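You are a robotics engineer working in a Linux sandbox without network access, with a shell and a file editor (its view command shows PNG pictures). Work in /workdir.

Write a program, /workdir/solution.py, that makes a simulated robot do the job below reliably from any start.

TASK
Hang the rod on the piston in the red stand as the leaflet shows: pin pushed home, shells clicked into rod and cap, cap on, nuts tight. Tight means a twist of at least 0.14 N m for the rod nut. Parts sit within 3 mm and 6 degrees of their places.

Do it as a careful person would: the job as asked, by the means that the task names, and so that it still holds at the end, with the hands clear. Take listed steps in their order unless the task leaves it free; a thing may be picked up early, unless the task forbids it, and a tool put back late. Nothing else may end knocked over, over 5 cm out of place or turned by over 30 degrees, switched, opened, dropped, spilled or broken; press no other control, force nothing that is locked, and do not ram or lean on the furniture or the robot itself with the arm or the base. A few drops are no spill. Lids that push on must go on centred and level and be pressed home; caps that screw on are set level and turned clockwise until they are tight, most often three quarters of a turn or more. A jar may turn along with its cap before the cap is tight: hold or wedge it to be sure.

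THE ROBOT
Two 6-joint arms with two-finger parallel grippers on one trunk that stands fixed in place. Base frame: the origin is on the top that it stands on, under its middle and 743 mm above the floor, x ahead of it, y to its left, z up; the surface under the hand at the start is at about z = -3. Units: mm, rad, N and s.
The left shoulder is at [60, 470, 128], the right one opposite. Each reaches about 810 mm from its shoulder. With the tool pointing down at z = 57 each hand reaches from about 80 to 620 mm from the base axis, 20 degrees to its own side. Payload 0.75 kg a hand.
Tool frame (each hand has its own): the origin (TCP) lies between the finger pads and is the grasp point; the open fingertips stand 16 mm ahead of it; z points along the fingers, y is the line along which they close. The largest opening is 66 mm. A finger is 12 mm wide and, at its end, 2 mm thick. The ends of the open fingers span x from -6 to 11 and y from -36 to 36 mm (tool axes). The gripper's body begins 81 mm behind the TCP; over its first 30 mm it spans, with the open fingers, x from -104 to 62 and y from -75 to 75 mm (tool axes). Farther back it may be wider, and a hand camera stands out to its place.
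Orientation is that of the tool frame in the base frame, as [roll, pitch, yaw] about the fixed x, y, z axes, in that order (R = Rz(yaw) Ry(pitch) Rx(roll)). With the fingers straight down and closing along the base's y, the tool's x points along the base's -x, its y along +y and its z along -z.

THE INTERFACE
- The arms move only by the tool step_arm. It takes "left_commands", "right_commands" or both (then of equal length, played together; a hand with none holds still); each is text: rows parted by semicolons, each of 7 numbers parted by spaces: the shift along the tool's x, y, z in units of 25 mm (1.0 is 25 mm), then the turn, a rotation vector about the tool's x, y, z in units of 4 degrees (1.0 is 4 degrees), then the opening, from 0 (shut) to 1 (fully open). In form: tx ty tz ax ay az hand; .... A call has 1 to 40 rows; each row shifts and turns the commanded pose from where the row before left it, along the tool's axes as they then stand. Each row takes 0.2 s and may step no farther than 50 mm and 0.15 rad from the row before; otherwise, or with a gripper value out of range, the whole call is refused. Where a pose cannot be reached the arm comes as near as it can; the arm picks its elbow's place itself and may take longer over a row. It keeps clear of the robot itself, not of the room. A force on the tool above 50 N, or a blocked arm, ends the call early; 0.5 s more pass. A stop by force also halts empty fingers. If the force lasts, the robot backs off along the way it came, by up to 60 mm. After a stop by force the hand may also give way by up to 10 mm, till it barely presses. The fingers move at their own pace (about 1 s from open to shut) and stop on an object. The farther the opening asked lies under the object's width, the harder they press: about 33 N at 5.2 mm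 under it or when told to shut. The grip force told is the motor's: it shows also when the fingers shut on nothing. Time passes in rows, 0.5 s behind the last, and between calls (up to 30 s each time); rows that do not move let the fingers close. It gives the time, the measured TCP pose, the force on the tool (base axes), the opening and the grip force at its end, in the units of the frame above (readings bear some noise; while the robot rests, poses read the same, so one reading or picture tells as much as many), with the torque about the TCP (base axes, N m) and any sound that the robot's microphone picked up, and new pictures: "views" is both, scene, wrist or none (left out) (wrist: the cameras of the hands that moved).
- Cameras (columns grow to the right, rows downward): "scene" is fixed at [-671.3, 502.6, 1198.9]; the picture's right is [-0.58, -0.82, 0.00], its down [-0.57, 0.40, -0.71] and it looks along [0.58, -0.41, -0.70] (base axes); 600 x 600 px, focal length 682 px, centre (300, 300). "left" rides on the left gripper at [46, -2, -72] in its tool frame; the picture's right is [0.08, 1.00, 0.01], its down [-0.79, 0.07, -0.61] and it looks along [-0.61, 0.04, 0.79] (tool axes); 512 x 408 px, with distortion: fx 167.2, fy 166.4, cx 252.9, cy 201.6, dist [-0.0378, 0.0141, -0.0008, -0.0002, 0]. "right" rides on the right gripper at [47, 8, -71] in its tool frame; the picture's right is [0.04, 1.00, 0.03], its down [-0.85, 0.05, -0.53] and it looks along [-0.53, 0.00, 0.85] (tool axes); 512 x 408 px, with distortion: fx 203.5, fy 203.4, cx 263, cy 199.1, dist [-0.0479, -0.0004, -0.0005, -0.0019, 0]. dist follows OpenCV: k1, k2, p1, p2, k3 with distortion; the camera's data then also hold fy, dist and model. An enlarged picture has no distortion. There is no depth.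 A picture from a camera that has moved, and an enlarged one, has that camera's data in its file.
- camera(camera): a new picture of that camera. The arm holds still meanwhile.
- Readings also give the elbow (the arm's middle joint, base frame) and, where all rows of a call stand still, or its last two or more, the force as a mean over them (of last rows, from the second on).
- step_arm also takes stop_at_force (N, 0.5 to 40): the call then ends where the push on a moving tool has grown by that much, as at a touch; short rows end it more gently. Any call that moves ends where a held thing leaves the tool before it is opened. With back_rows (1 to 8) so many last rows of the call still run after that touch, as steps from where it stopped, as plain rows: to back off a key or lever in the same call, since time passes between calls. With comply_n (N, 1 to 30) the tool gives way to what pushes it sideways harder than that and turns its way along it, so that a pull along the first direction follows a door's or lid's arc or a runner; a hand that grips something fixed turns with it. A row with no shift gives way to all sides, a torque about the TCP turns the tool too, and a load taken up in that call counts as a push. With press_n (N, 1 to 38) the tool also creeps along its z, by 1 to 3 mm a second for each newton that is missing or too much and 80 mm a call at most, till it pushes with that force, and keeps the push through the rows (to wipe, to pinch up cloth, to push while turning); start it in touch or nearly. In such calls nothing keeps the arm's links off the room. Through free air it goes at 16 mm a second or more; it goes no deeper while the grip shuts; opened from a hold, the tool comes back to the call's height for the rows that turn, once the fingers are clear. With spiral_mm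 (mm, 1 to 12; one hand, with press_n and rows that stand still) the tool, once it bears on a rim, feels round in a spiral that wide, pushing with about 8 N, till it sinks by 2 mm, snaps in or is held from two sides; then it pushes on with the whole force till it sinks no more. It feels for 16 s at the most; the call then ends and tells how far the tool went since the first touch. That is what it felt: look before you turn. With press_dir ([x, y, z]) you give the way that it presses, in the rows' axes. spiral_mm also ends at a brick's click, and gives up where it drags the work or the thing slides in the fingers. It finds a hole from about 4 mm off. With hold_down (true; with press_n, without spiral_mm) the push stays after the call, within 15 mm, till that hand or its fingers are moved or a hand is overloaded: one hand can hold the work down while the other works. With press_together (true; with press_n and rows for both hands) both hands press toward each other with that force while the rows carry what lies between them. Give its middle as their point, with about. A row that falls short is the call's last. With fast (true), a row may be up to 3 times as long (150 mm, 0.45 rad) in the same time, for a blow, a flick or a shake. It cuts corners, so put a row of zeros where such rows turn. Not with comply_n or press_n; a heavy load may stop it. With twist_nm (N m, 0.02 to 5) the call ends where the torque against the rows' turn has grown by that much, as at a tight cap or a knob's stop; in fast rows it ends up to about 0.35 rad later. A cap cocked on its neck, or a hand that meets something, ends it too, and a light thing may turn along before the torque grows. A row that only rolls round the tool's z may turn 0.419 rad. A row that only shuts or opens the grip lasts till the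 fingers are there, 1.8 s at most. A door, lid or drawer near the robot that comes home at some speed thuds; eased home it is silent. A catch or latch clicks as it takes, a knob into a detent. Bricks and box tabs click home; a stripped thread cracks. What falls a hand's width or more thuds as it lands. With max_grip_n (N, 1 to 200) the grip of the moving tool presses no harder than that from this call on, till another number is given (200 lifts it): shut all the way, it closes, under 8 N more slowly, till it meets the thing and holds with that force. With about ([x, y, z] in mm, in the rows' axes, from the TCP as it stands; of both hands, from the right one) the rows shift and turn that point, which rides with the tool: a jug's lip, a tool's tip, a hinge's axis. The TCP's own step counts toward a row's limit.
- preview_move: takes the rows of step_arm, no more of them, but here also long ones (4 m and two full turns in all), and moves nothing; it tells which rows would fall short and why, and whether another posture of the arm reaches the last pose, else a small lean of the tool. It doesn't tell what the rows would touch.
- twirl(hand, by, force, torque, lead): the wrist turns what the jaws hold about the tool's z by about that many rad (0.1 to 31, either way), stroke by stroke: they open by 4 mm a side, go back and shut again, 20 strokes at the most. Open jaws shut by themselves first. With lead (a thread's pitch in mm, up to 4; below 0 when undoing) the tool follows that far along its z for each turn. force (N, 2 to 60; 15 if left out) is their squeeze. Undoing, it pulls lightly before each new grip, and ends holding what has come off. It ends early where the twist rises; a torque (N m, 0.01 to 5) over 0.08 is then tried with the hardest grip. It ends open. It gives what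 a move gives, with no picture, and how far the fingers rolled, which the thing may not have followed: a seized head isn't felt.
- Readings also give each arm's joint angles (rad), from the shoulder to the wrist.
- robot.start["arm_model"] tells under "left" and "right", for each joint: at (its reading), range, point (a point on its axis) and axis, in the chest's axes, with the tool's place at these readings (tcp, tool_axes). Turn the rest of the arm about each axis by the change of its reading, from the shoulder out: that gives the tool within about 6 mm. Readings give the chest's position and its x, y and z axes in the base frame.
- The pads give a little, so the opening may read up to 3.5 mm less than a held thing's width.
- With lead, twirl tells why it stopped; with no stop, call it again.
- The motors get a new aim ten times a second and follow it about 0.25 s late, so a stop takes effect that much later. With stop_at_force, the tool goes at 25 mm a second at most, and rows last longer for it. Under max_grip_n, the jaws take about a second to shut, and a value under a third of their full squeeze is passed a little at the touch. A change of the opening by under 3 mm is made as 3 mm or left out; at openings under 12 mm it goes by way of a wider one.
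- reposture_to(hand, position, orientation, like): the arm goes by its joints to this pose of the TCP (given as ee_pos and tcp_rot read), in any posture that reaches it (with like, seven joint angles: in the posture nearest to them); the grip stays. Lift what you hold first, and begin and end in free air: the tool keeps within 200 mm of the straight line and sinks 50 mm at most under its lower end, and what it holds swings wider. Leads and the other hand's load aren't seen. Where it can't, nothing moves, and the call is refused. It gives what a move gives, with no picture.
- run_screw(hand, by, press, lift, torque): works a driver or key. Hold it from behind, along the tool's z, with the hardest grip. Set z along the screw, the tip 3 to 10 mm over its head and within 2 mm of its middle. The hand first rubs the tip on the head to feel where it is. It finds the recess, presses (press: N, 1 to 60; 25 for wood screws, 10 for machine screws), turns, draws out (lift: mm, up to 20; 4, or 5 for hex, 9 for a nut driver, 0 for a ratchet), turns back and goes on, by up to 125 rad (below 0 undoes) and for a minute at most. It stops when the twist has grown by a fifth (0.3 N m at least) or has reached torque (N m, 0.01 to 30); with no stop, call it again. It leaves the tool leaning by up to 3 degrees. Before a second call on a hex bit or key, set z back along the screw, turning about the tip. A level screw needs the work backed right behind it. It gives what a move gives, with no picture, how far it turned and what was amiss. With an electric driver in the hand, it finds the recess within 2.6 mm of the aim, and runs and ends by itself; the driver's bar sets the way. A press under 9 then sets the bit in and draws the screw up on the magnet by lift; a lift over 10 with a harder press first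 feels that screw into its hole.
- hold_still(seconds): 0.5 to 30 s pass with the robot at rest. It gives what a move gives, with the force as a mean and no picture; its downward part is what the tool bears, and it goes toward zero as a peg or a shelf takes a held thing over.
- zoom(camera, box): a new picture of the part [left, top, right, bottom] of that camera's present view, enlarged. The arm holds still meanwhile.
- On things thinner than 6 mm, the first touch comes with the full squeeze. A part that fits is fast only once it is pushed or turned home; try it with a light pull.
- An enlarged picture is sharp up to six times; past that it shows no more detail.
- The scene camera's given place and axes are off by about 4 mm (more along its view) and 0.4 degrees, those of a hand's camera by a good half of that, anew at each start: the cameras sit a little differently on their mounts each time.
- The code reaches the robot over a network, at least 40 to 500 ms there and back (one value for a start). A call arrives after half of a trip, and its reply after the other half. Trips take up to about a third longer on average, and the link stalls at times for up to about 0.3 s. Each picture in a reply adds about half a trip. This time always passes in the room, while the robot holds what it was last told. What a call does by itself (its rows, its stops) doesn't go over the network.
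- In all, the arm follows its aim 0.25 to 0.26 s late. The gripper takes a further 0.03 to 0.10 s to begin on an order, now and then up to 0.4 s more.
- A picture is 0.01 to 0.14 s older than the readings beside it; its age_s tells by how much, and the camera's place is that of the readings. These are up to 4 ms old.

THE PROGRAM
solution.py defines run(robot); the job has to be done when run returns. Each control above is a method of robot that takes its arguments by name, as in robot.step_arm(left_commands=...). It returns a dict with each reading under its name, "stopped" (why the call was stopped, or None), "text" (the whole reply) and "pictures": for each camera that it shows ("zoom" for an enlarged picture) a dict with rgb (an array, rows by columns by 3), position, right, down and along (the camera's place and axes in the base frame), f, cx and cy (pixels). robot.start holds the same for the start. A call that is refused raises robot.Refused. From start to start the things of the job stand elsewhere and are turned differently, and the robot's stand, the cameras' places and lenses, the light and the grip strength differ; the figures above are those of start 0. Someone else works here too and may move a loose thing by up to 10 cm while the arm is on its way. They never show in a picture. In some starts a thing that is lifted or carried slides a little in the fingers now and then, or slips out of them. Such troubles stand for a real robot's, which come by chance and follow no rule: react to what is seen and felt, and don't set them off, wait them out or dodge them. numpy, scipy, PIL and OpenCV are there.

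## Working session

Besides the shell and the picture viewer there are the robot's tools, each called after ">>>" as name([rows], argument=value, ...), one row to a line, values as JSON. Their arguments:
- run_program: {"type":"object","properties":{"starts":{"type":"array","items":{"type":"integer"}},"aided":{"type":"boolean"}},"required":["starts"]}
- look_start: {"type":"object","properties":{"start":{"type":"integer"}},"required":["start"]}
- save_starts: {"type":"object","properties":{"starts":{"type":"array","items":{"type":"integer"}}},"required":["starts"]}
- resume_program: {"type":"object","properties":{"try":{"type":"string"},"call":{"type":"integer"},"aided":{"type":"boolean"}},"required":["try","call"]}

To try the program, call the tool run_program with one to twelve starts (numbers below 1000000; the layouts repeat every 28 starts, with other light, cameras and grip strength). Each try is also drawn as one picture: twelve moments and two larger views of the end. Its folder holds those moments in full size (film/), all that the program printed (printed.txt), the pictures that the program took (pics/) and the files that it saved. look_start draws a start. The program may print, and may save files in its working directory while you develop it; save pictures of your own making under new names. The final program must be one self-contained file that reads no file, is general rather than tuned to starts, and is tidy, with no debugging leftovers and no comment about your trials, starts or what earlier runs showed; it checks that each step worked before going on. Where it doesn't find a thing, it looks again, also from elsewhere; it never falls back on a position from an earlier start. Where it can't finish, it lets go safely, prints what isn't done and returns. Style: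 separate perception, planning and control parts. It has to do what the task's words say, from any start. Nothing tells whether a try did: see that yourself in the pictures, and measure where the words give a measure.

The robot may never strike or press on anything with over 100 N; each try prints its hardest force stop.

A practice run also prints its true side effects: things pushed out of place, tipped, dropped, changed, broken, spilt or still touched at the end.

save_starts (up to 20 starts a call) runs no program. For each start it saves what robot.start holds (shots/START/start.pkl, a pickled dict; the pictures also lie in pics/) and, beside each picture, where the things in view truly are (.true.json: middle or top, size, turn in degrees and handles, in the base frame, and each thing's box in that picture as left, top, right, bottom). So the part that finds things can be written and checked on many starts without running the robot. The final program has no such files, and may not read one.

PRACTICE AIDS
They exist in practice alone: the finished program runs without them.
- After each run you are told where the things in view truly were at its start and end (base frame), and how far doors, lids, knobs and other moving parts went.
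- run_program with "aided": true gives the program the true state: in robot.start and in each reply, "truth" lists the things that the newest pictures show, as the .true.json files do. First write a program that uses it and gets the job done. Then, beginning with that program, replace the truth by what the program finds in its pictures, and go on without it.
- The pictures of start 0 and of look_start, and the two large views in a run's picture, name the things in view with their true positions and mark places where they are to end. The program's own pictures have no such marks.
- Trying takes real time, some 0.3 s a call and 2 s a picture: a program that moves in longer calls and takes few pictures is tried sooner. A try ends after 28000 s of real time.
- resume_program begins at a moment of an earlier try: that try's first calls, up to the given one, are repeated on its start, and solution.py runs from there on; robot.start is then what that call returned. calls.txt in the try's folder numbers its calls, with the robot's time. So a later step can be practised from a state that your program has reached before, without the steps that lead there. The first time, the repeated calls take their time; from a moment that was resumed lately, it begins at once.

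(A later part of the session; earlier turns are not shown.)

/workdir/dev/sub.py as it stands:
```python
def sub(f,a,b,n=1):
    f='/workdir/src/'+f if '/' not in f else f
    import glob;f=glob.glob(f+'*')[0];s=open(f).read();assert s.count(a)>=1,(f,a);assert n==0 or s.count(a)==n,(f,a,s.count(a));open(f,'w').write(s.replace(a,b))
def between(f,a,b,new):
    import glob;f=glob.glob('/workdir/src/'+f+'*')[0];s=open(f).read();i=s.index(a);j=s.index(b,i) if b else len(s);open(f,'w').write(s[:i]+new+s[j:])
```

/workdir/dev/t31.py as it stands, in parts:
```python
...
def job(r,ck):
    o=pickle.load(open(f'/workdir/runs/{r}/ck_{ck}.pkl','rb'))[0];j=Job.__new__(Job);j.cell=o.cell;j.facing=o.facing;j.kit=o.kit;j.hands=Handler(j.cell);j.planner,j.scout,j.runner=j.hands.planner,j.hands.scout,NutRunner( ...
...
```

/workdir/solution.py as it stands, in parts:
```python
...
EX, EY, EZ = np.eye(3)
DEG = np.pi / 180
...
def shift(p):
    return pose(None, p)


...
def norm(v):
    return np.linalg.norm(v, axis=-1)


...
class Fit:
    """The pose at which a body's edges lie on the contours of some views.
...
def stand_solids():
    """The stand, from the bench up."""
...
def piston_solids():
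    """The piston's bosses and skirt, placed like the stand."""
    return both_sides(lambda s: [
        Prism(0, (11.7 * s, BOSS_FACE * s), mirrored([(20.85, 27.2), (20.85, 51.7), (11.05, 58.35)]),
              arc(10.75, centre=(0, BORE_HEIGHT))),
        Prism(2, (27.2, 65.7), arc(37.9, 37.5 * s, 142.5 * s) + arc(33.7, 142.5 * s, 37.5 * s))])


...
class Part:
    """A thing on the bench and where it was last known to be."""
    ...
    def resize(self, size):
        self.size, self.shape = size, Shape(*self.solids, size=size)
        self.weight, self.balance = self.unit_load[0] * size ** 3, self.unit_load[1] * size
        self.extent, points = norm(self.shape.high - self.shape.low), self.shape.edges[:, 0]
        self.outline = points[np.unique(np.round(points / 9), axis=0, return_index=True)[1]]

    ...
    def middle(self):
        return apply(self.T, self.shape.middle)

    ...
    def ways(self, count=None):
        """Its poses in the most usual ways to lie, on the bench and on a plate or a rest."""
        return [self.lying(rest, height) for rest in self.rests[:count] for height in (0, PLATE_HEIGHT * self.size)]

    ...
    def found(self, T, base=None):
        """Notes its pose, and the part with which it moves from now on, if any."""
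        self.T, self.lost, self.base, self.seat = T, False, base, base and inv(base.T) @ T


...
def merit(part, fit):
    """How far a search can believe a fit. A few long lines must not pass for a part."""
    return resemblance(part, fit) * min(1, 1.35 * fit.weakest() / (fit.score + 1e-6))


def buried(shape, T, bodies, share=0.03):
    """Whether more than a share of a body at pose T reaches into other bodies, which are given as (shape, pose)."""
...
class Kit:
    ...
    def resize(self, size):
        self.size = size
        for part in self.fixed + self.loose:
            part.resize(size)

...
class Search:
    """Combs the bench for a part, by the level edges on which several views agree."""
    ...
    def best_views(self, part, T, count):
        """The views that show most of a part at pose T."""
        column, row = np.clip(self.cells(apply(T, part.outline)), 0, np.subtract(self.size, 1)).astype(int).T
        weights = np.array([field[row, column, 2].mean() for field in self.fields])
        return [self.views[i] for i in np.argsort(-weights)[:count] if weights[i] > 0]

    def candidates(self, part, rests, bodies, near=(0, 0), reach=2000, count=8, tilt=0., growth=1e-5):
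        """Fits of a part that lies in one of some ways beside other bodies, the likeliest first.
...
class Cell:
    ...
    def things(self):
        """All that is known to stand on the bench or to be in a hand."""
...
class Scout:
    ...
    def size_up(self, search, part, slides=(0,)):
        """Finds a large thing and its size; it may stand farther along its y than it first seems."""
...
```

```bash
cd /workdir; ls; ls src dev | head -150
```

```text
dev
pics
runs
shots
solution.py
src
start0
view
dev:
__pycache__
ana.py
build.sh
col0.py
dbg.py
dims.py
dims2.py
e1.py
e10.py
e11.py
e12.py
e13.py
e14.py
e15.py
e16.py
e17.py
e18.py
e19.py
e2.py
e20.py
e3.py
e4.py
e5.py
e6.py
e7.py
e8.py
e9.py
ends.py
fing.py
kin0.py
last.py
lib.py
lint.py
loc0.py
models0.py
mont.py
o.sh
ov.py
p.sh
pics.py
pics2.py
q.sh
rect.py
s.sh
solution_041.py
solution_049.py
solution_055.py
solution_061.py
solution_062.py
solution_065.py
sub.py
t1.py
t10.py
t11.py
t12.py
t13.py
t14.py
t15.py
t16.py
t17.py
t18.py
t19.py
t2.py
t20.py
t21.py
t22.py
t23.py
t24.py
t25.py
t26.py
t27.py
t28.py
t29.py
t3.py
t30.py
t31.py
t32.py
t33.py
t34.py
t35.py
t36.py
t37.py
t38.py
t39.py
t4.py
t40.py
t41.py
t42.py
t43.py
t44.py
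t45.py
t46.py
t5.py
t50.py
t6.py
t7.py
t8.py
t9.py
tl.py
tr.py
v1.py
where.py

src:
00_head.py
10_view.py
11_shapes.py
12_edges.py
13_parts.py
14_search.py
20_kinematics.py
21_calibration.py
22_space.py
23_grasps.py
24_planner.py
30_arm.py
31_hand.py
32_cell.py
33_scout.py
34_handling.py
35_nuts.py
36_job.py
```

```bash
cd /workdir; cat src/33*; cat dev/t50.py
```

```text
class Scout:
    """Finds the things on the bench, and finds them again when they have gone."""

    REACH = 150  # mm round a place that one look covers

    def __init__(self, cell):
        self.cell, self.kit = cell, cell.kit

    def bodies(self, part):
        """What takes up room on the bench, besides this part. A fixed thing may reach under an arm's base."""
        cell = self.cell
        return ([(p.shape, p.T) for p in cell.things() if part not in (p, p.base)] + [(MAST_FOOT, cell.foot)]
                + [(ARM_BASE, arm.footing()) for arm in cell.arms if part not in self.kit.fixed])

    def size_up(self, search, part, slides=(0,)):
        """Finds a large thing and its size; it may stand farther along its y than it first seems."""
        def ranked(fits):
            return sorted(fits, key=lambda fit: fit.score * np.sqrt(fit.count) * (buried(fit.shape, fit.T, bodies) / 2 - 1))

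        bodies, shapes = self.bodies(part), [Shape(*part.solids, size=size) for size in (0.96, 1.06)]
        spread = np.array([3, 0.02 * part.extent, 1, 0.005, 0.005, 0.02, 0.035])
        guesses = ranked(search.candidates(part, part.ways()[:1], bodies, growth=0.05))[:3]
        fit = ranked(Fit(shape, search.best_views(part, guess.T, 10), guess.T @ shift(y * EY), spread, 0.5, (0, 0, 0))
                     for guess, shape, y in itertools.product(guesses, shapes, slides))[0]
        part.resize(fit.shape.size * fit.size)
        fit = measure(part, search.best_views(part, fit.T, 10), fit.T, 0.4 * spread, 0.5, (0, 0, 0))
        part.resize(part.size * fit.size)
        part.found(fit.T)

    def take_stock(self):
        """Finds what the views of the survey show. The stand gives the size of the whole kit."""
        kit, search = self.kit, Search(self.cell.bench, self.cell.bench.views)
        for part in self.cell.things():
            part.T, part.lost = None, True
        laden_stand = Part('stand', stand_solids() + piston_solids(), twins=kit.stand.twins[1:])
        self.size_up(search, laden_stand)
        kit.resize(laden_stand.size)
        for part in (kit.stand, kit.piston):
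            part.found(laden_stand.T)
        self.size_up(search, kit.leaflet, range(-100, 101, 25))
        resting_pin = Part('pin on its rest', pin_rest_solids() + pin_solids(PIN_REST_HEIGHT), twins=kit.pin_rest.twins[1:])
        resting_pin.resize(kit.size)
        for part in (kit.rod, kit.cradle, kit.tray, resting_pin, kit.cap, *kit.shells, *kit.nuts):
            ways = part.ways(2) if part in kit.shells else part.ways()[:1]
            fits = search.candidates(part, ways, self.bodies(part), count=5)
            for fellow in (other for other in self.cell.things() if other.name == part.name):
                fits = [fit for fit in fits if norm(apply(fit.T, part.shape.middle) - fellow.middle()) > part.extent / 2]
            if fits and resemblance(part, fits[0]) > (FAINT if part is resting_pin else CLEAR):
                part.found(fits[0].T)
                if part is resting_pin:
                    kit.pin_rest.found(part.T)
                    kit.pin.found(part.T @ shift(PIN_REST_HEIGHT * kit.size * EZ))

    def find_circlip(self):
        """Turns the piston's x toward the circlip. It is looked for in the bore that the scene camera faces."""
        piston, clip = self.kit.piston, Shape(*circlip_solids(), size=self.kit.size)
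        facing, averted = sorted((piston.T @ twin for twin in piston.twins),
                                 key=lambda T: -apply(inv(T), self.cell.scene.T[:3, 3])[0])
        view = self.cell.picture(None, apply(facing, clip.corners))
        views = Fit(piston.shape, [view], facing, np.repeat([0.1, 0.001], 3), 1.).views
        piston.found(facing if Fit(clip, views, facing, np.repeat([0.1, 0.001], 3), 0.1).score > SURE else averted)

    def overlook(self, place):
        """Views of the bench round a place, from the scene camera and from the hands' cameras on several sides."""
        cell, area = self.cell, place + corners(*np.outer([-1, 1], [self.REACH, self.REACH, 0]))
        views, sides = [], []
        for arm in sorted(cell.arms, key=lambda arm: (bool(arm.held), norm(arm.kin.shoulder - place))):
            for _, q in cell.viewpoints(arm, place, 230, 1.1, cell.space(arm, alone=True)):
                side = unit((arm.cal.tool(q) @ arm.cal.seat())[:3, 3] - place)
                if len(sides) < 4 and all(norm(side - other) > 0.4 for other in sides):
                    with contextlib.suppress(Failed):
                        cell.travel(arm, q)
                        if not arm.held:
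                            arm.set_fingers(MAX_WIDTH)
                        cell.take_bearings(arm)
                        views += [cell.picture(arm, area)] + [cell.picture(None, area) for _ in range(len(sides) == 0)]
                        sides.append(side)
        return views or [cell.picture(None, area)]

    def track(self, thing, views):
        """Finds a light thing anew if some views show that a falling part has pushed it aside."""
        def fit(T, doubt=2):
            return Fit(thing.shape, views, T, lying_spread(T, doubt, 2 * doubt / thing.extent), 0.5)

        def likelihood(new):
            return (new.score - gap(new.T, old.T)[0] / 2000) * np.sqrt(min(new.count, old.count))

        old = fit(thing.T)
        if old.count > 200 and old.score < FAINT:
            views = [*views, self.cell.picture(None)]
            guesses = (shift([x, y, 0]) @ thing.T @ turn(2, swing / thing.extent)
                       for x, y, swing in itertools.product(range(-80, 81, 40), repeat=3))
            new = max((fit(fit(T, 20).T) for T in guesses), key=likelihood)
            thing.found(new.T if merit(thing, new) > CLEAR else thing.T)
            for view in views:
                view.blockers = [(shape, thing.T if shape is thing.shape else T) for shape, T in view.blockers]

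    def confirm(self, part, poses, others=()):
        """Tests guesses at one spot, each also end over end, in enlarged pictures. Returns the best fit.

        It takes two clear views to bear a guess out. With fewer, some other views have a say as well.
        """
        def refit(views, T):
            return Fit(part.shape, views, T, np.repeat([1, 0.05], 3), 0.6)

        def test():
            views, fits = self.cell.pictures(part.corners()), []
            for T, angle in itertools.product(poses, (0, np.pi)):
                T = T @ shift(part.shape.middle) @ turn(0, angle) @ shift(-part.shape.middle)
                spread = np.maximum(lying_spread(T, 2, 6 / part.extent), np.repeat([1, 0.08], 3))
                fits.append(refit(views, Fit(part.shape, views, T, spread, 0.6).T))
            return max(fits, key=lambda fit: merit(part, fit))

        def clear(fit):
            return [search for search in fit.searches if search.count > 60]

        part.T = poses[0]
        best = test()
        if len(clear(best)) < (2 if merit(part, best) > CLEAR else 1) and self.cell.look_at([part], part.middle()):
            best = test()
        backing = [best.views[s.index] for s in clear(best) if s.found.sum() > CLEAR * s.length.sum()]
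        return refit([*(backing or best.views), *others], best.T) if others and len(backing) < 2 else best

    def places(self, near):
        """Spots on the bench to look at: a given one, then all others, the nearest first."""
        grid = np.array([(x, y, self.cell.bench.z) for x in (70, 280, 490) for y in range(-440, 441, 220)])
        in_leaflet = -block_distances(np.array(part_blocks(self.kit.leaflet)), np.pad(grid + 50 * EZ, ((0, 0), (0, 1))))
        return [np.r_[near[:2], self.cell.bench.z], *sorted(grid[in_leaflet.max(1) < 40], key=lambda p: norm(p - near))]

    def comb(self, part, place):
        """Tested guesses for a part that lies or leans near a place."""
        last, part.T, tested = part.T, None, []
        try:
            views = self.overlook(place)
            for thing in (thing for thing in self.kit.light if thing.T is not None):
                self.track(thing, views)
            search, bodies = Search(self.cell.bench, views), self.bodies(part)
            fits = search.candidates(part, part.ways() + part.leanings(), bodies, place, self.REACH, 50, 0.08)
            poses = [fit.T for fit in fits if fit.score > FAINT and fit.count > part.shape.crease.sum() / 2]
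            for T in list(itertools.compress(poses, uncrowded(part, poses, 1)))[:4]:
                if not any(merit(part, fit) > SURE for fit in tested):
                    fit = self.confirm(part, [U for U in poses if same_spot(part, T, U)], search.best_views(part, T, 3))
                    tested += [] if buried(part.shape, fit.T, bodies) else [fit]
            return tested
        finally:
            part.T = last

    def make_sure(self, part, *hints):
        """Looks for a part if it is lost: where it was, at some poses that it may have taken, and all over the bench."""
        if not part.lost:
            return
        near, part.base = (self.kit.stand if part.T is None else part).middle(), None
        guesses = [] if part.T is None else (*hints, *part.origins[-1:], part.T)
        guesses = [T for T in guesses if norm(apply(T, part.shape.middle) - near) < 100]
        for place in self.places(near):
            fits = self.comb(part, place) + [self.confirm(part, [T]) for T in guesses]
            best, guesses = max(fits, key=lambda fit: merit(part, fit), default=None), []
            if best and merit(part, best) > (CLEAR + SURE) / 2:
                last = best.T if part.T is None else part.T
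                return part.found(min((best.T @ twin for twin in part.twins), key=lambda T: gap(T, last)[1]))
        raise Failed(f'the {part.name} was not found')
from t31 import *
for r in sys.argv[1:]:
    t0=time.time();j=job(r,0);c=j.cell;kit=j.kit;sc=j.scout;j1=job(r,1)
    kit.resize(j1.kit.size);kit.stand.found(j1.kit.stand.T);kit.piston.found(j1.kit.piston.T)
    se=Search(c.bench,c.bench.views);p=kit.leaflet;b=sc.bodies(p)
    G=se.candidates(p,p.ways()[:1],b,growth=0.05);print(r,'%.0f s'%(time.time()-t0))
    shapes=[Shape(*p.solids,size=s) for s in (.96,1.06)];spread=np.array([3,0.02*p.extent,1,0.005,0.005,0.02,0.035])
    d=lambda f:'%s y%4.0f sc %.2f n %4d rank %4.1f w %.2f b%d'%(apply(f.T,f.shape.middle)[:2].astype(int),np.arctan2(f.T[1,0],f.T[0,0])/DEG,f.score,f.count,f.score*f.count**.5,f.weakest(),buried(f.shape,f.T,b))
    for g in G:
        f=max((Fit(s,se.best_views(p,g.T,10),g.T@shift(y*EY),spread,0.5,(0,0,0)) for s in shapes for y in range(-100,101,25)),key=lambda f:f.score*f.count**.5)
        print(' ',d(g),'->',d(f))
    print('%.0f s'%(time.time()-t0))
```

```bash
cd /workdir; cat src/14*; cat dev/t31.py | head -60; ls -d runs/*/ck_0.pkl | wc -l; ls runs/*/ck_0.pkl | tr '\n' ' '
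```

```text
def same_spot(part, T, poses):
    """Whether a part would lie at the same spot in pose T as in one or more other poses."""
    return norm((np.asarray(poses) - T) @ [*part.shape.middle, 1]) < 4 + part.extent / 10


def uncrowded(part, poses, most):
    """Tells for each of a part's poses whether it is one of the first so many at its spot."""
    poses = np.array(poses)
    return (np.sum(same_spot(part, T, poses[:i])) < most for i, T in enumerate(poses))


class Search:
    """Combs the bench for a part, by the level edges on which several views agree."""

    CELL, LAYER, SECTORS = 2, 3, 12  # mm a cell, mm between heights, directions of edges

    def __init__(self, bench, views):
        self.bench, self.views, self.layers = bench, views, {}
        self.size = tuple(n // self.CELL for n in bench.SIZE)
        self.fields = [self.field(view) for view in views]

    def cells(self, points):
        return (np.asarray(points)[..., :2] - self.bench.CORNER + 0.5) / self.CELL - 0.5

    def points(self, cells):
        return self.bench.points((np.asarray(cells) + 0.5) * self.CELL - 0.5)

    def field(self, view):
        """A view from above: its edges as doubled-angle vectors times its weight, and that weight."""
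        image = blur(self.bench.flatten(view, np.sqrt(view.rgb + np.float32(10))), 0.7)
        gx, gy = cv2.Sobel(image, -1, 1, 0), cv2.Sobel(image, -1, 0, 1)
        field = cv2.resize(np.dstack([(gx * gx - gy * gy).sum(2), 2 * (gx * gy).sum(2)]), self.size)
        weight = cv2.erode(cv2.resize(self.bench.sharpness(view), self.size), np.ones((3, 3)))
        coarse = cv2.resize(weight, None, fx=0.2, fy=0.2) > 0
        coarse[coarse] = ~view.hidden(self.points(np.argwhere(coarse)[:, ::-1] * 5 + 2) + (PLATE_HEIGHT + 1) * EZ)
        weight *= cv2.resize(coarse.astype(np.float32), self.size)
        usual = np.percentile(norm(field[weight > 0]), 80) if weight.any() else 1
        return np.dstack([field * (weight / (norm(field) + np.float32(usual)))[..., None], weight])

    def layer(self, index):
        """For each direction, how surely there is an edge in each cell at one height."""
        if index not in self.layers:
            total = 0
            for view, field in zip(self.views, self.fields):
                share = index * self.LAYER / (view.T[2, 3] - self.bench.z)
                shrink = np.column_stack([np.eye(2) * (1 - share), self.cells(view.T[:3, 3]) * share])
                total = total + cv2.warpAffine(field, shrink, self.size)
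            mean = total[..., :2] / (total[..., 2:] + np.float32(0.1))
            turns = np.arange(self.SECTORS, dtype=np.float32) * np.float32(2 * np.pi / self.SECTORS)
            maps = [np.maximum(mean[..., 0] * np.cos(a) + mean[..., 1] * np.sin(a) - 0.3 * norm(mean), 0) for a in turns]
            self.layers[index] = [cv2.convertScaleAbs(m + cv2.dilate(m, None), alpha=180) for m in maps]
        return self.layers[index]

    def stencil(self, shape, T):
        """Level edge points, with their directions, that show from above when a body has pose T."""
        shown = []
        for x, y in hexagon(200):
            eye = apply(inv(T), (x, y, 500))
            edges = shape.facing(eye)
            shown.append(edges[~shape.blocks(edges[:, 0], eye), :2])
        edges = np.concatenate(shown)
        points, tangents = apply(T, edges[:, 0]), edges[:, 1] @ T[:3, :3].T
        level = np.flatnonzero((np.abs(tangents[:, 2]) < 0.8) & (points[:, 2] < 66))
        chosen = np.random.default_rng(0).choice(level, 120)
        return points[chosen], np.arctan2(tangents[chosen, 1], tangents[chosen, 0])

    def sweep(self, part, rest, window):
        """For each cell of a window, the best likeness to a part lying there, and the turn that gives it."""
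        points, headings = self.stencil(part.shape, rest)
        radius = norm(points[:, :2]).max()
        repeats = sum((rest @ twin @ inv(rest))[2, 2] > 0.99 for twin in part.twins)
        low, high = window
        best, turns = np.zeros((2, *(high - low)[::-1]), np.float32)
        for angle in np.linspace(0, 2 * np.pi / repeats, int(1.5 * radius / repeats) + 1, endpoint=False):
            offsets = np.round(points @ rot(2, angle).T / [self.CELL, self.CELL, self.LAYER]).astype(int)
            sectors = np.round((headings + angle + np.pi / 2) / np.pi * self.SECTORS).astype(int) % self.SECTORS
            likeness = np.zeros(best.shape, np.uint16)
            for offset, sector in zip(offsets, sectors):
                (x0, y0), (x1, y1) = np.maximum(low + offset[:2], 0), np.minimum(high + offset[:2], self.size)
                x, y = low + offset[:2]
                likeness[y0 - y:y1 - y, x0 - x:x1 - x] += self.layer(offset[2])[sector][y0:y1, x0:x1]
            turns[likeness > best] = angle
            best = np.maximum(best, likeness)
        return best / 255 / len(points), turns

    def taken(self, bodies, height):
        """The cells in which some bodies, given as (shape, pose), reach through a height."""
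        mask = np.zeros(self.size[::-1], np.uint8)
        for shape, T in bodies:
            for low, high in shape.boxes:
                points = apply(T, corners(low - 2, high + 2))
                if points[:, 2].min() < self.bench.z + height < points[:, 2].max():
                    cv2.fillConvexPoly(mask, cv2.convexHull(np.round(self.cells(points)).astype(np.int32)), 1)
        return mask > 0

    def guesses(self, part, rests, bodies, near, reach, count):
        """The likeliest (likeness, pose) of a part within reach of a place."""
        window = np.clip(self.cells(np.add(near[:2], [[-reach], [reach]])), [[0, 0], [9, 9]],
                         np.subtract(self.size, [[9], [0]])).astype(int)
        (x0, y0), (x1, y1) = window
        found, covered = [], 0
        if part.extent > 400:
            covered = cv2.resize(grow(grow(self.bench.bare, -25), 50).astype(np.uint8), self.size)
        for rest in rests:
            likeness, turns = self.sweep(part, rest, window)
            barred = self.taken(bodies, apply(rest, part.shape.middle)[2]) | (covered > 0)
            if apply(rest, part.shape.edges[:, 0])[:, 2].min() > 1:
                barred |= ~self.taken(bodies, 2)
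            likeness[barred[y0:y1, x0:x1]] = 0
            for _ in range(count):
                _, peak, _, cell = cv2.minMaxLoc(likeness)
                found.append((peak, pose(rot(2, turns[cell[::-1]]), self.points(window[0] + cell)) @ rest))
                cv2.circle(likeness, cell, int(4 + part.extent / 12), 0, -1)
        found.sort(key=lambda guess: -guess[0])
        found = itertools.compress(found, uncrowded(part, [T for _, T in found], 3))
        found = itertools.islice(found, 6 * count)
        return sorted(found, key=lambda guess: buried(part.shape, guess[1], bodies, 0.12))[:count]

    def best_views(self, part, T, count):
        """The views that show most of a part at pose T."""
        column, row = np.clip(self.cells(apply(T, part.outline)), 0, np.subtract(self.size, 1)).astype(int).T
        weights = np.array([field[row, column, 2].mean() for field in self.fields])
        return [self.views[i] for i in np.argsort(-weights)[:count] if weights[i] > 0]

    def candidates(self, part, rests, bodies, near=(0, 0), reach=2000, count=8, tilt=0., growth=1e-5):
        """Fits of a part that lies in one of some ways beside other bodies, the likeliest first.

        tilt and growth are the doubts in its way to lie and in its size.
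        """
        rated = []
        for likeness, T in self.guesses(part, rests, bodies, near, reach, count):
            spread = np.r_[np.maximum(lying_spread(T, 2.5, 0.06), np.repeat([1, tilt], 3)), growth]
            fit = Fit(part.shape, self.best_views(part, T, 5 + int(part.extent / 100)), T, spread, 0.5)
            rated.append((likeness + merit(part, fit) - 0.3 * buried(part.shape, fit.T, bodies), fit))
        return [fit for _, fit in sorted(rated, key=lambda pair: -pair[0])]
from dbg import *
def job(r,ck):
    o=pickle.load(open(f'/workdir/runs/{r}/ck_{ck}.pkl','rb'))[0];j=Job.__new__(Job);j.cell=o.cell;j.facing=o.facing;j.kit=o.kit;j.hands=Handler(j.cell);j.planner,j.scout,j.runner=j.hands.planner,j.hands.scout,NutRunner(j.hands);return j
def guard(s,q): h,l,f=s.body(q,False);return [round(block_distances(s.guarded,b).min()) for b in(h,l[:-2],f)]
if __name__=='__main__':
    j=job('044_start96',8);c=j.cell;nut=min(j.kit.nuts,key=lambda n:abs(n.T[1,3]))
    for a in c.arms:
        for m in j.planner.takes(a,nut,all_round(nut,fitting_grasps(nut)+lifting_grasps(nut)))[:7]:
            T=nut.T@m.grasp.T;s=c.space(a,[nut],alone=True).gripping(m.grasp.width+2*m.grasp.spare);q=a.cal.reading(T,np.sign(m.q[4]));print(a.hand,'%.1f'%m.cost,T[:3,2],T[:3,1],guard(s,q),'%.0f'%s.clearance(q),(a.kin.fk(q)-T)[:2,3].round())
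    for r in ('044_start101','044_start98'):
        j=job(r,3);c=j.cell;pin=j.kit.pin;print(r)
        for a in c.arms:
            for m in j.planner.puts(a,pin,fitting_grasps(pin),j.pin_goal())[::48][:4]:
                T=m.path[0]@m.grasp.T;s=c.space(a,[pin],alone=True).gripping(m.grasp.width);print(a.hand,'%.1f'%m.cost,T[:3,2],guard(s,m.q),m.q,(a.kin.fk(m.q)-T)[:2,3].round())
94
runs/030_start10/ck_0.pkl runs/030_start15/ck_0.pkl runs/030_start28/ck_0.pkl runs/030_start36/ck_0.pkl runs/033_start28/ck_0.pkl runs/033_start29/ck_0.pkl runs/033_start30/ck_0.pkl runs/033_start31/ck_0.pkl runs/033_start35/ck_0.pkl runs/033_start36/ck_0.pkl runs/033_start37/ck_0.pkl runs/033_start4/ck_0.pkl runs/034_start32/ck_0.pkl runs/034_start35/ck_0.pkl runs/034_start61/ck_0.pkl runs/034_start67/ck_0.pkl runs/034_start68/ck_0.pkl runs/034_start69/ck_0.pkl runs/034_start70/ck_0.pkl runs/034_start71/ck_0.pkl runs/034_start72/ck_0.pkl runs/034_start73/ck_0.pkl runs/034_start74/ck_0.pkl runs/034_start75/ck_0.pkl runs/036_start76/ck_0.pkl runs/036_start77/ck_0.pkl runs/037_start68/ck_0.pkl runs/037_start72/ck_0.pkl runs/037_start74/ck_0.pkl runs/037_start75/ck_0.pkl runs/037_start78/ck_0.pkl runs/037_start79/ck_0.pkl runs/037_start80/ck_0.pkl runs/037_start81/ck_0.pkl runs/037_start82/ck_0.pkl runs/037_start83/ck_0.pkl runs/039_start37/ck_0.pkl runs/039_start76/ck_0.pkl runs/039_start81/ck_0.pkl runs/042_start104/ck_0.pkl runs/042_start84/ck_0.pkl runs/042_start85/ck_0.pkl runs/042_start86/ck_0.pkl runs/042_start87/ck_0.pkl runs/042_start88/ck_0.pkl runs/042_start89/ck_0.pkl runs/042_start91/ck_0.pkl runs/042_start92/ck_0.pkl runs/042_start93/ck_0.pkl runs/042_start94/ck_0.pkl runs/042_start95/ck_0.pkl runs/044_start100/ck_0.pkl runs/044_start101/ck_0.pkl runs/044_start85/ck_0.pkl runs/044_start87/ck_0.pkl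 runs/044_start93/ck_0.pkl runs/044_start95/ck_0.pkl runs/044_start96/ck_0.pkl runs/044_start97/ck_0.pkl runs/044_start99/ck_0.pkl runs/047_start103/ck_0.pkl runs/047_start106/ck_0.pkl runs/047_start107/ck_0.pkl runs/047_start108/ck_0.pkl runs/047_start109/ck_0.pkl runs/047_start110/ck_0.pkl runs/047_start111/ck_0.pkl runs/047_start113/ck_0.pkl runs/047_start124/ck_0.pkl runs/047_start129/ck_0.pkl runs/048_start112/ck_0.pkl runs/048_start115/ck_0.pkl runs/048_start116/ck_0.pkl runs/048_start120/ck_0.pkl runs/048_start121/ck_0.pkl runs/048_start133/ck_0.pkl runs/048_start134/ck_0.pkl runs/048_start141/ck_0.pkl runs/048_start152/ck_0.pkl runs/048_start180/ck_0.pkl runs/052_start208/ck_0.pkl runs/052_start3/ck_0.pkl runs/052_start80/ck_0.pkl runs/058_start232/ck_0.pkl runs/058_start236/ck_0.pkl runs/058_start247/ck_0.pkl runs/058_start249/ck_0.pkl runs/058_start250/ck_0.pkl runs/058_start253/ck_0.pkl runs/058_start259/ck_0.pkl runs/058_start261/ck_0.pkl runs/067_start309/ck_0.pkl runs/067_start337/ck_0.pkl runs/067_start393/ck_0.pkl 
```

```bash
cd /workdir; grep -n -A14 "^def merit\|^def resemblance\|def weakest" src/*.py; grep -n "^FAINT\|^CLEAR\|^SURE\|FAINT, " src/*.py; grep -n -A22 "def leaflet_solids" src/13*; cmp solution.py dev/solution_065.py && echo same; cat dev/build.sh; cat dev/dbg.py | head -30
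```

```text
src/12_edges.py:97:    def weakest(self):
src/12_edges.py-98-        """The score of the edges that run in the direction in which the fewest were found."""
src/12_edges.py-99-        found = 0
src/12_edges.py-100-        for s in self.searches:
src/12_edges.py-101-            weights = (s.normals @ np.transpose(arc(1, 0, 165))) ** 2 + 0.01
src/12_edges.py-102-            found += s.length.sum() * np.min(s.found @ weights / (s.length @ weights))
src/12_edges.py-103-        return found / max(self.count, 1)
src/12_edges.py-104-
src/12_edges.py-105-    def slide(self, index, pixels):
src/12_edges.py-106-        self.views[index] = self.views[index].slid(pixels)
src/12_edges.py-107-        self.slides[index] += pixels
src/12_edges.py-108-
src/12_edges.py-109-    def seen_by(self, index):
src/12_edges.py-110-        """The body's pose if one of the views was right all along."""
src/12_edges.py-111-        view = self.views[index]
--
src/13_parts.py:182:def resemblance(part, fit):
src/13_parts.py-183-    """How well a fit suits a part. Many things have the edges of a shell, so its lining has to be copper, too."""
src/13_parts.py-184-    if part.name != 'shell':
src/13_parts.py-185-        return fit.score
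src/13_parts.py-186-    lining, copper = part.size * np.array([(x, *point) for x in (-6, 0, 6) for point in arc(20.3, -165, -15)]), []
src/13_parts.py-187-    for view in fit.views:
src/13_parts.py-188-        points = apply(fit.T, lining[~part.shape.blocks(lining, apply(inv(fit.T), view.T[:3, 3]))])
src/13_parts.py-189-        pixels = view.project(points[~view.hidden(points, part.shape)]).round().astype(int)
src/13_parts.py-190-        copper += [view.rgb[row, column, 0] > 1.5 * view.rgb[row, column, 2] for column, row in pixels[view.holds(pixels)]]
src/13_parts.py-191-    return fit.score * (0.72 if len(copper) < 8 else 0.85 if np.mean(copper) > 0.2 else 0.4)
src/13_parts.py-192-
src/13_parts.py-193-
src/13_parts.py:194:def merit(part, fit):
src/13_parts.py-195-    """How far a search can believe a fit. A few long lines must not pass for a part."""
src/13_parts.py-196-    return resemblance(part, fit) * min(1, 1.35 * fit.weakest() / (fit.score + 1e-6))
src/13_parts.py-197-
src/13_parts.py-198-
src/13_parts.py-199-def buried(shape, T, bodies, share=0.03):
src/13_parts.py-200-    """Whether more than a share of a body at pose T reaches into other bodies, which are given as (shape, pose)."""
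src/13_parts.py-201-    points, inside = apply(T, shape.edges[::3, 0]), 0
src/13_parts.py-202-    for other, place in bodies:
src/13_parts.py-203-        local = apply(inv(place), points)
src/13_parts.py-204-        local = local[np.all((other.low < local) & (local < other.high), axis=1)]
src/13_parts.py-205-        inside += len(local) and other.holds(local).sum()
src/13_parts.py-206-    return inside > share * len(points)
src/13_parts.py-207-
src/13_parts.py-208-
src/12_edges.py:1:FAINT, CLEAR, SURE = 0.2, 0.26, 0.45  # scores of a fit that may be right, can be used, and leaves no doubt
75:def leaflet_solids():
76-    """The leaning sheet and its foot, from the middle of their common edge; the reader looks along +x."""
77-    return [Hull([(x + d, y, z) for x, z in ((0, 0), (147, 260)) for d in (0, 2) for y in (-206, 206)]),
78-            box_solid((0, -206, 0), (189, 206, 1))]
79-
80-
81-def tray_solids():
82-    return [box_solid((-19.9, -48.2, 0), (19.9, 48.2, 2.7))] + both_sides(lambda s: [
83-        box_solid((-11.6, 24.2 * s, 2.7), (11.6, 38 * s, 13.1)), box_solid((-11.6, 38.8 * s, 2.7), (11.6, 45.6 * s, 18.8))])
84-
85-
86-def cradle_solids():
87-    return [box_solid((-12, -80, 0), (12, 80, 2.7))] + both_sides(lambda s: [
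88-        Prism(0, (-6, 6), np.add(mirrored([(24.7, 2.7), (24.7, 27), (21.7, 27), (0, 5.1)]), (42.4 * s, 0)))])
89-
90-
91-def pin_rest_solids():
92-    return [box_solid((-35, -18, 0), (35, 18, 2.7))] + both_sides(lambda s: [
93-        Prism(0, (18 * s, 26 * s), mirrored([(11, 2.7), (11, 16.2), (8, 16.2), (0, 8.2)]))])
94-
95-
96-def finger_solid(side, width=0., margin=0.):
97-    """The front of a finger in the tool's frame."""
same
#!/bin/bash
# usage: build.sh [experiment.py]  -> dev/lib.py (all of src) and solution.py (lib + optional experiment)
cd /workdir; python3 - "$@" <<'P'
import glob,sys
t='\n\n\n'.join(open(f).read().strip('\n') for f in sorted(glob.glob('src/*.py')))+'\n'
open('dev/lib.py','w').write(t)
if len(sys.argv)>1: t='import sys;sys.path.insert(0,"/workdir/dev")\nfrom lib import *\n'+''.join(open(f).read() for f in sys.argv[1:])
open('solution.py','w').write(t)
P
"""development hooks: logs, overlays, checkpoints"""
import sys,os,time,pickle,glob,functools,traceback
import lib
from lib import *
np.set_printoptions(precision=2,suppress=True,linewidth=200)
S=dict(n=0,calls=0,t=0,out=None,quiet=0,truth={})
def log(*a): print('[%d %.0fs c%.0f]'%(S['calls'],S['t'],time.process_time()),*[' '.join(str(x).split()) if isinstance(x,np.ndarray) else ('%.2f'%x if isinstance(x,float) else x) for x in a],file=S['out'] or sys.stdout)
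def tw(T): return untwist(T)*[1,1,1,57.3,57.3,57.3]
def overlay(f,s=1.):
    ims=[]
    for e in f.searches:
        v=f.views[e.index];im=cv2.resize((255*(v.rgb/255.)**.7).astype(np.uint8),None,fx=s,fy=s,interpolation=cv2.INTER_CUBIC)
        for (u,w),n,o in zip((e.uv+.5)*s-.5,e.normals,getattr(e,'found',e.length*0)/np.maximum(e.length,1e-3)):
            cv2.line(im,(int((u-1.5*n[1])*16),int((w+1.5*n[0])*16)),(int((u+1.5*n[1])*16),int((w-1.5*n[0])*16)),(0,255,0) if o>.4 else (255,0,255),1,cv2.LINE_AA,4)
        ims.append(im)
    ims+=[v.rgb for i,v in enumerate(f.views) if i not in [e.index for e in f.searches]]
    return np.hstack([cv2.resize(i,(i.shape[1]*410//i.shape[0],410),interpolation=cv2.INTER_AREA) for i in ims[:4]])
class Rec:
    def __init__(s,robot): s.robot=robot;s.start=robot.start;s.Refused=robot.Refused;s.f=open('log.pkl','wb');s.put('start',{},robot.start)
    def __getstate__(s): return {}
    def __setstate__(s,d): pass
    def put(s,n,k,r):
        pickle.dump((n,S['calls'],k,{a:b for a,b in r.items() if a!='pictures'}),s.f);s.f.flush();S['t']=r.get('t',S['t'])
        if r.get('pictures') and r.get('truth'): S['seen']=r['truth'];A=S.setdefault('all',[]);A+=[t for t in r['truth'] if not any(t['name']==o['name'] and norm(np.subtract(t['centre'],o['centre']))<5 for o in A)]
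        x=[l for l in r['text'].split('\n') if not l.startswith(('left_','right_','chest','t:','picture','saved','stops so far')) and 'joints allow' not in l and l.strip()]
        if x and n not in('start','zoom','camera'): log('  >>',n,' | '.join(x)[:300])
    def __getattr__(s,n):
        def f(**k):
            S['calls']+=1;r=getattr(s.robot,n)(**k);s.put(n,k,r);return r
        return f
```

```bash
cd /workdir/dev; cat > /tmp/p.py <<'E'
from sub import *
sub('33','''    def size_up(self, search, part, slides=(0,)):
        """Finds a large thing and its size; it may stand farther along its y than it first seems."""
        def ranked(fits):
            return sorted(fits, key=lambda fit: fit.score * np.sqrt(fit.count) * (buried(fit.shape, fit.T, bodies) / 2 - 1))
''','''    def size_up(self, search, part, slides=(0,), **where):
        """Finds a large thing and its size; it may stand farther along its y than it first seems."""
        def weight(fit):
            return merit(part, fit) * np.sqrt(fit.count) * (1 - buried(fit.shape, fit.T, bodies) / 2)
''')
sub('33','''        guesses = ranked(search.candidates(part, part.ways()[:1], bodies, growth=0.05))[:3]
        fit = ranked(Fit(shape, search.best_views(part, guess.T, 10), guess.T @ shift(y * EY), spread, 0.5, (0, 0, 0))
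                     for guess, shape, y in itertools.product(guesses, shapes, slides))[0]
''','''        guesses = sorted(search.candidates(part, part.ways()[:1], bodies, growth=0.05, **where), key=weight)[-3:]
        fit = max((Fit(shape, search.best_views(part, guess.T, 10), guess.T @ shift(y * EY), spread, 0.5, (0, 0, 0))
                   for guess, shape, y in itertools.product(guesses, shapes, slides)), key=weight)
''')
sub('33','''        self.size_up(search, kit.leaflet, range(-100, 101, 25))
''','''        self.size_up(search, kit.leaflet, range(-100, 101, 25), near=kit.stand.middle(), reach=self.READABLE)
''')
sub('33','''    REACH = 150  # mm round a place that one look covers
''','''    REACH = 150  # mm round a place that one look covers
    READABLE = 520  # mm from the work within which a leaflet can be read
''')
E
PYTHONPATH=.:$PYTHONPATH python3 /tmp/p.py; ./build.sh; cp /workdir/solution.py /tmp/cand.py; cp solution_065.py ../solution.py
cat > t51.py <<'E'
from t31 import *
TR={0:(465,301),1:(176,-106),2:(460,301),3:(513,347),4:(495,219),5:(455,350),7:(411,305),8:(513,197),9:(486,165),10:(358,322),11:(471,225),12:(377,218),13:(452,405),14:(474,289),15:(463,177),16:(458,255),17:(433,293),18:(450,310),19:(442,297),20:(395,332),21:(423,158),22:(549,293),23:(440,247),24:(546,264),25:(461,231),26:(506,181),27:(397,375)}
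for r in sys.argv[1:]:
  try:
    t0=time.time();j=job(r,0);c=j.cell;kit=j.kit;sc=j.scout;L=int(r.split('start')[1])%28
    try: j1=job(r,1);old=j1.kit.leaflet.middle()[:2];oy=j1.kit.leaflet.T;os_=j1.kit.stand.T.copy();osz=j1.kit.size;ols=j1.kit.leaflet.size;del j1
    except Exception as e: old=None
    se=Search(c.bench,c.bench.views)
    for p in c.things(): p.T,p.lost=None,True
    ls=Part('stand',stand_solids()+piston_solids(),twins=kit.stand.twins[1:]);sc.size_up(se,ls);kit.resize(ls.size)
    for p in(kit.stand,kit.piston):p.found(ls.T)
    sc.size_up(se,kit.leaflet,range(-100,101,25),near=kit.stand.middle(),reach=sc.READABLE)
    p=kit.leaflet;yaw=lambda T:np.arctan2(T[1,0],T[0,0])/DEG
    s='%s L%d new %s yaw %.1f sz %.3f org-stand %s'%(r,L,(p.middle()[:2]-TR[L]).round(),yaw(p.T),p.size,(p.T[:2,3]-kit.stand.middle()[:2]).round())
    if old is not None: s+=' | old %s %.1f %.3f | stand d %.1f sz %.3f'%((old-TR[L]).round(),yaw(oy),ols,norm(os_[:3,3]-ls.T[:3,3]),ls.size-osz)
    print(s,'%.0fs'%(time.time()-t0),flush=True)
  except Exception as e: print(r,'ERR',repr(e)[:150],flush=True)
E
(timeout 400 python3 t51.py 067_start309 067_start393 058_start232 048_start141 > /tmp/a.txt 2>&1 &
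timeout 400 python3 t51.py 067_start337 058_start253 047_start113 044_start85 > /tmp/b.txt 2>&1; wait); cat /tmp/a.txt /tmp/b.txt
```

```text
067_start309 L1 new [5. 0.] yaw 179.8 sz 1.001 org-stand [-107. -175.] | old [ 209. -518.] -91.2 1.039 | stand d 1.8 sz 0.002 135s
067_start393 L1 new [3. 3.] yaw 179.5 sz 0.988 org-stand [-109. -172.] | old [3. 3.] 179.5 0.988 | stand d 0.3 sz 0.000 138s
067_start337 L1 new [5. 1.] yaw 179.8 sz 0.999 org-stand [-107. -175.] | old [ 207. -518.] -91.1 1.026 | stand d 0.6 sz -0.001 137s
058_start253 L1 new [4. 0.] yaw 179.9 sz 0.998 org-stand [-108. -175.] | old [4. 3.] 179.7 0.990 | stand d 0.3 sz -0.001 141s
```

```bash
cd /workdir; ps aux --sort=-%cpu | head -5 | cut -c1-160; free -m; nproc; env | grep -i thread; cd dev; export OMP_NUM_THREADS=1 OPENBLAS_NUM_THREADS=1; sed -i '1a cv2.setNumThreads(1)' t51.py; (timeout 250 python3 t51.py 058_start232 058_start247 > /tmp/a.txt 2>&1 &
timeout 250 python3 t51.py 058_start236 058_start249 > /tmp/b.txt 2>&1; wait); cat /tmp/a.txt /tmp/b.txt
```

```text
USER       PID %CPU %MEM    VSZ   RSS TTY      STAT START   TIME COMMAND
root         1  0.3  0.3  62720 12712 ?        S<Ll Jan05   1:34 /process_api --firecracker-init --addr 0.0.0.0:2024 --max-ws-buffer-size 32768 --block-local-co
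root     10352  0.2  0.0      0     0 ?        I    05:50   0:01 [kdamond.0]
root     10119  0.0  0.0      0     0 ?        I    05:22   0:00 [kworker/0:2-mm_percpu_wq]
               total        used        free      shared  buff/cache   available
Mem:            3983         322        3680          13         209        3661
Swap:              0           0           0
2
058_start232 L8 new [ 1. -6.] yaw 4.2 sz 1.019 org-stand [240. 168.] | old [ 1. -6.] 4.2 1.019 | stand d 0.4 sz -0.000 55s
058_start247 L23 new [-1. -5.] yaw -2.5 sz 1.002 org-stand [172. 254.] | old [-1. -5.] -2.5 1.002 | stand d 0.4 sz 0.000 55s
058_start236 L12 new [-0. -1.] yaw 8.4 sz 0.949 org-stand [111. 190.] | old [-0. -1.] 8.4 0.949 | stand d 0.2 sz -0.001 57s
058_start249 L25 new [-2. -6.] yaw 13.9 sz 1.027 org-stand [195. 211.] | old [-2. -6.] 13.9 1.027 | stand d 1.0 sz 0.003 58s
```

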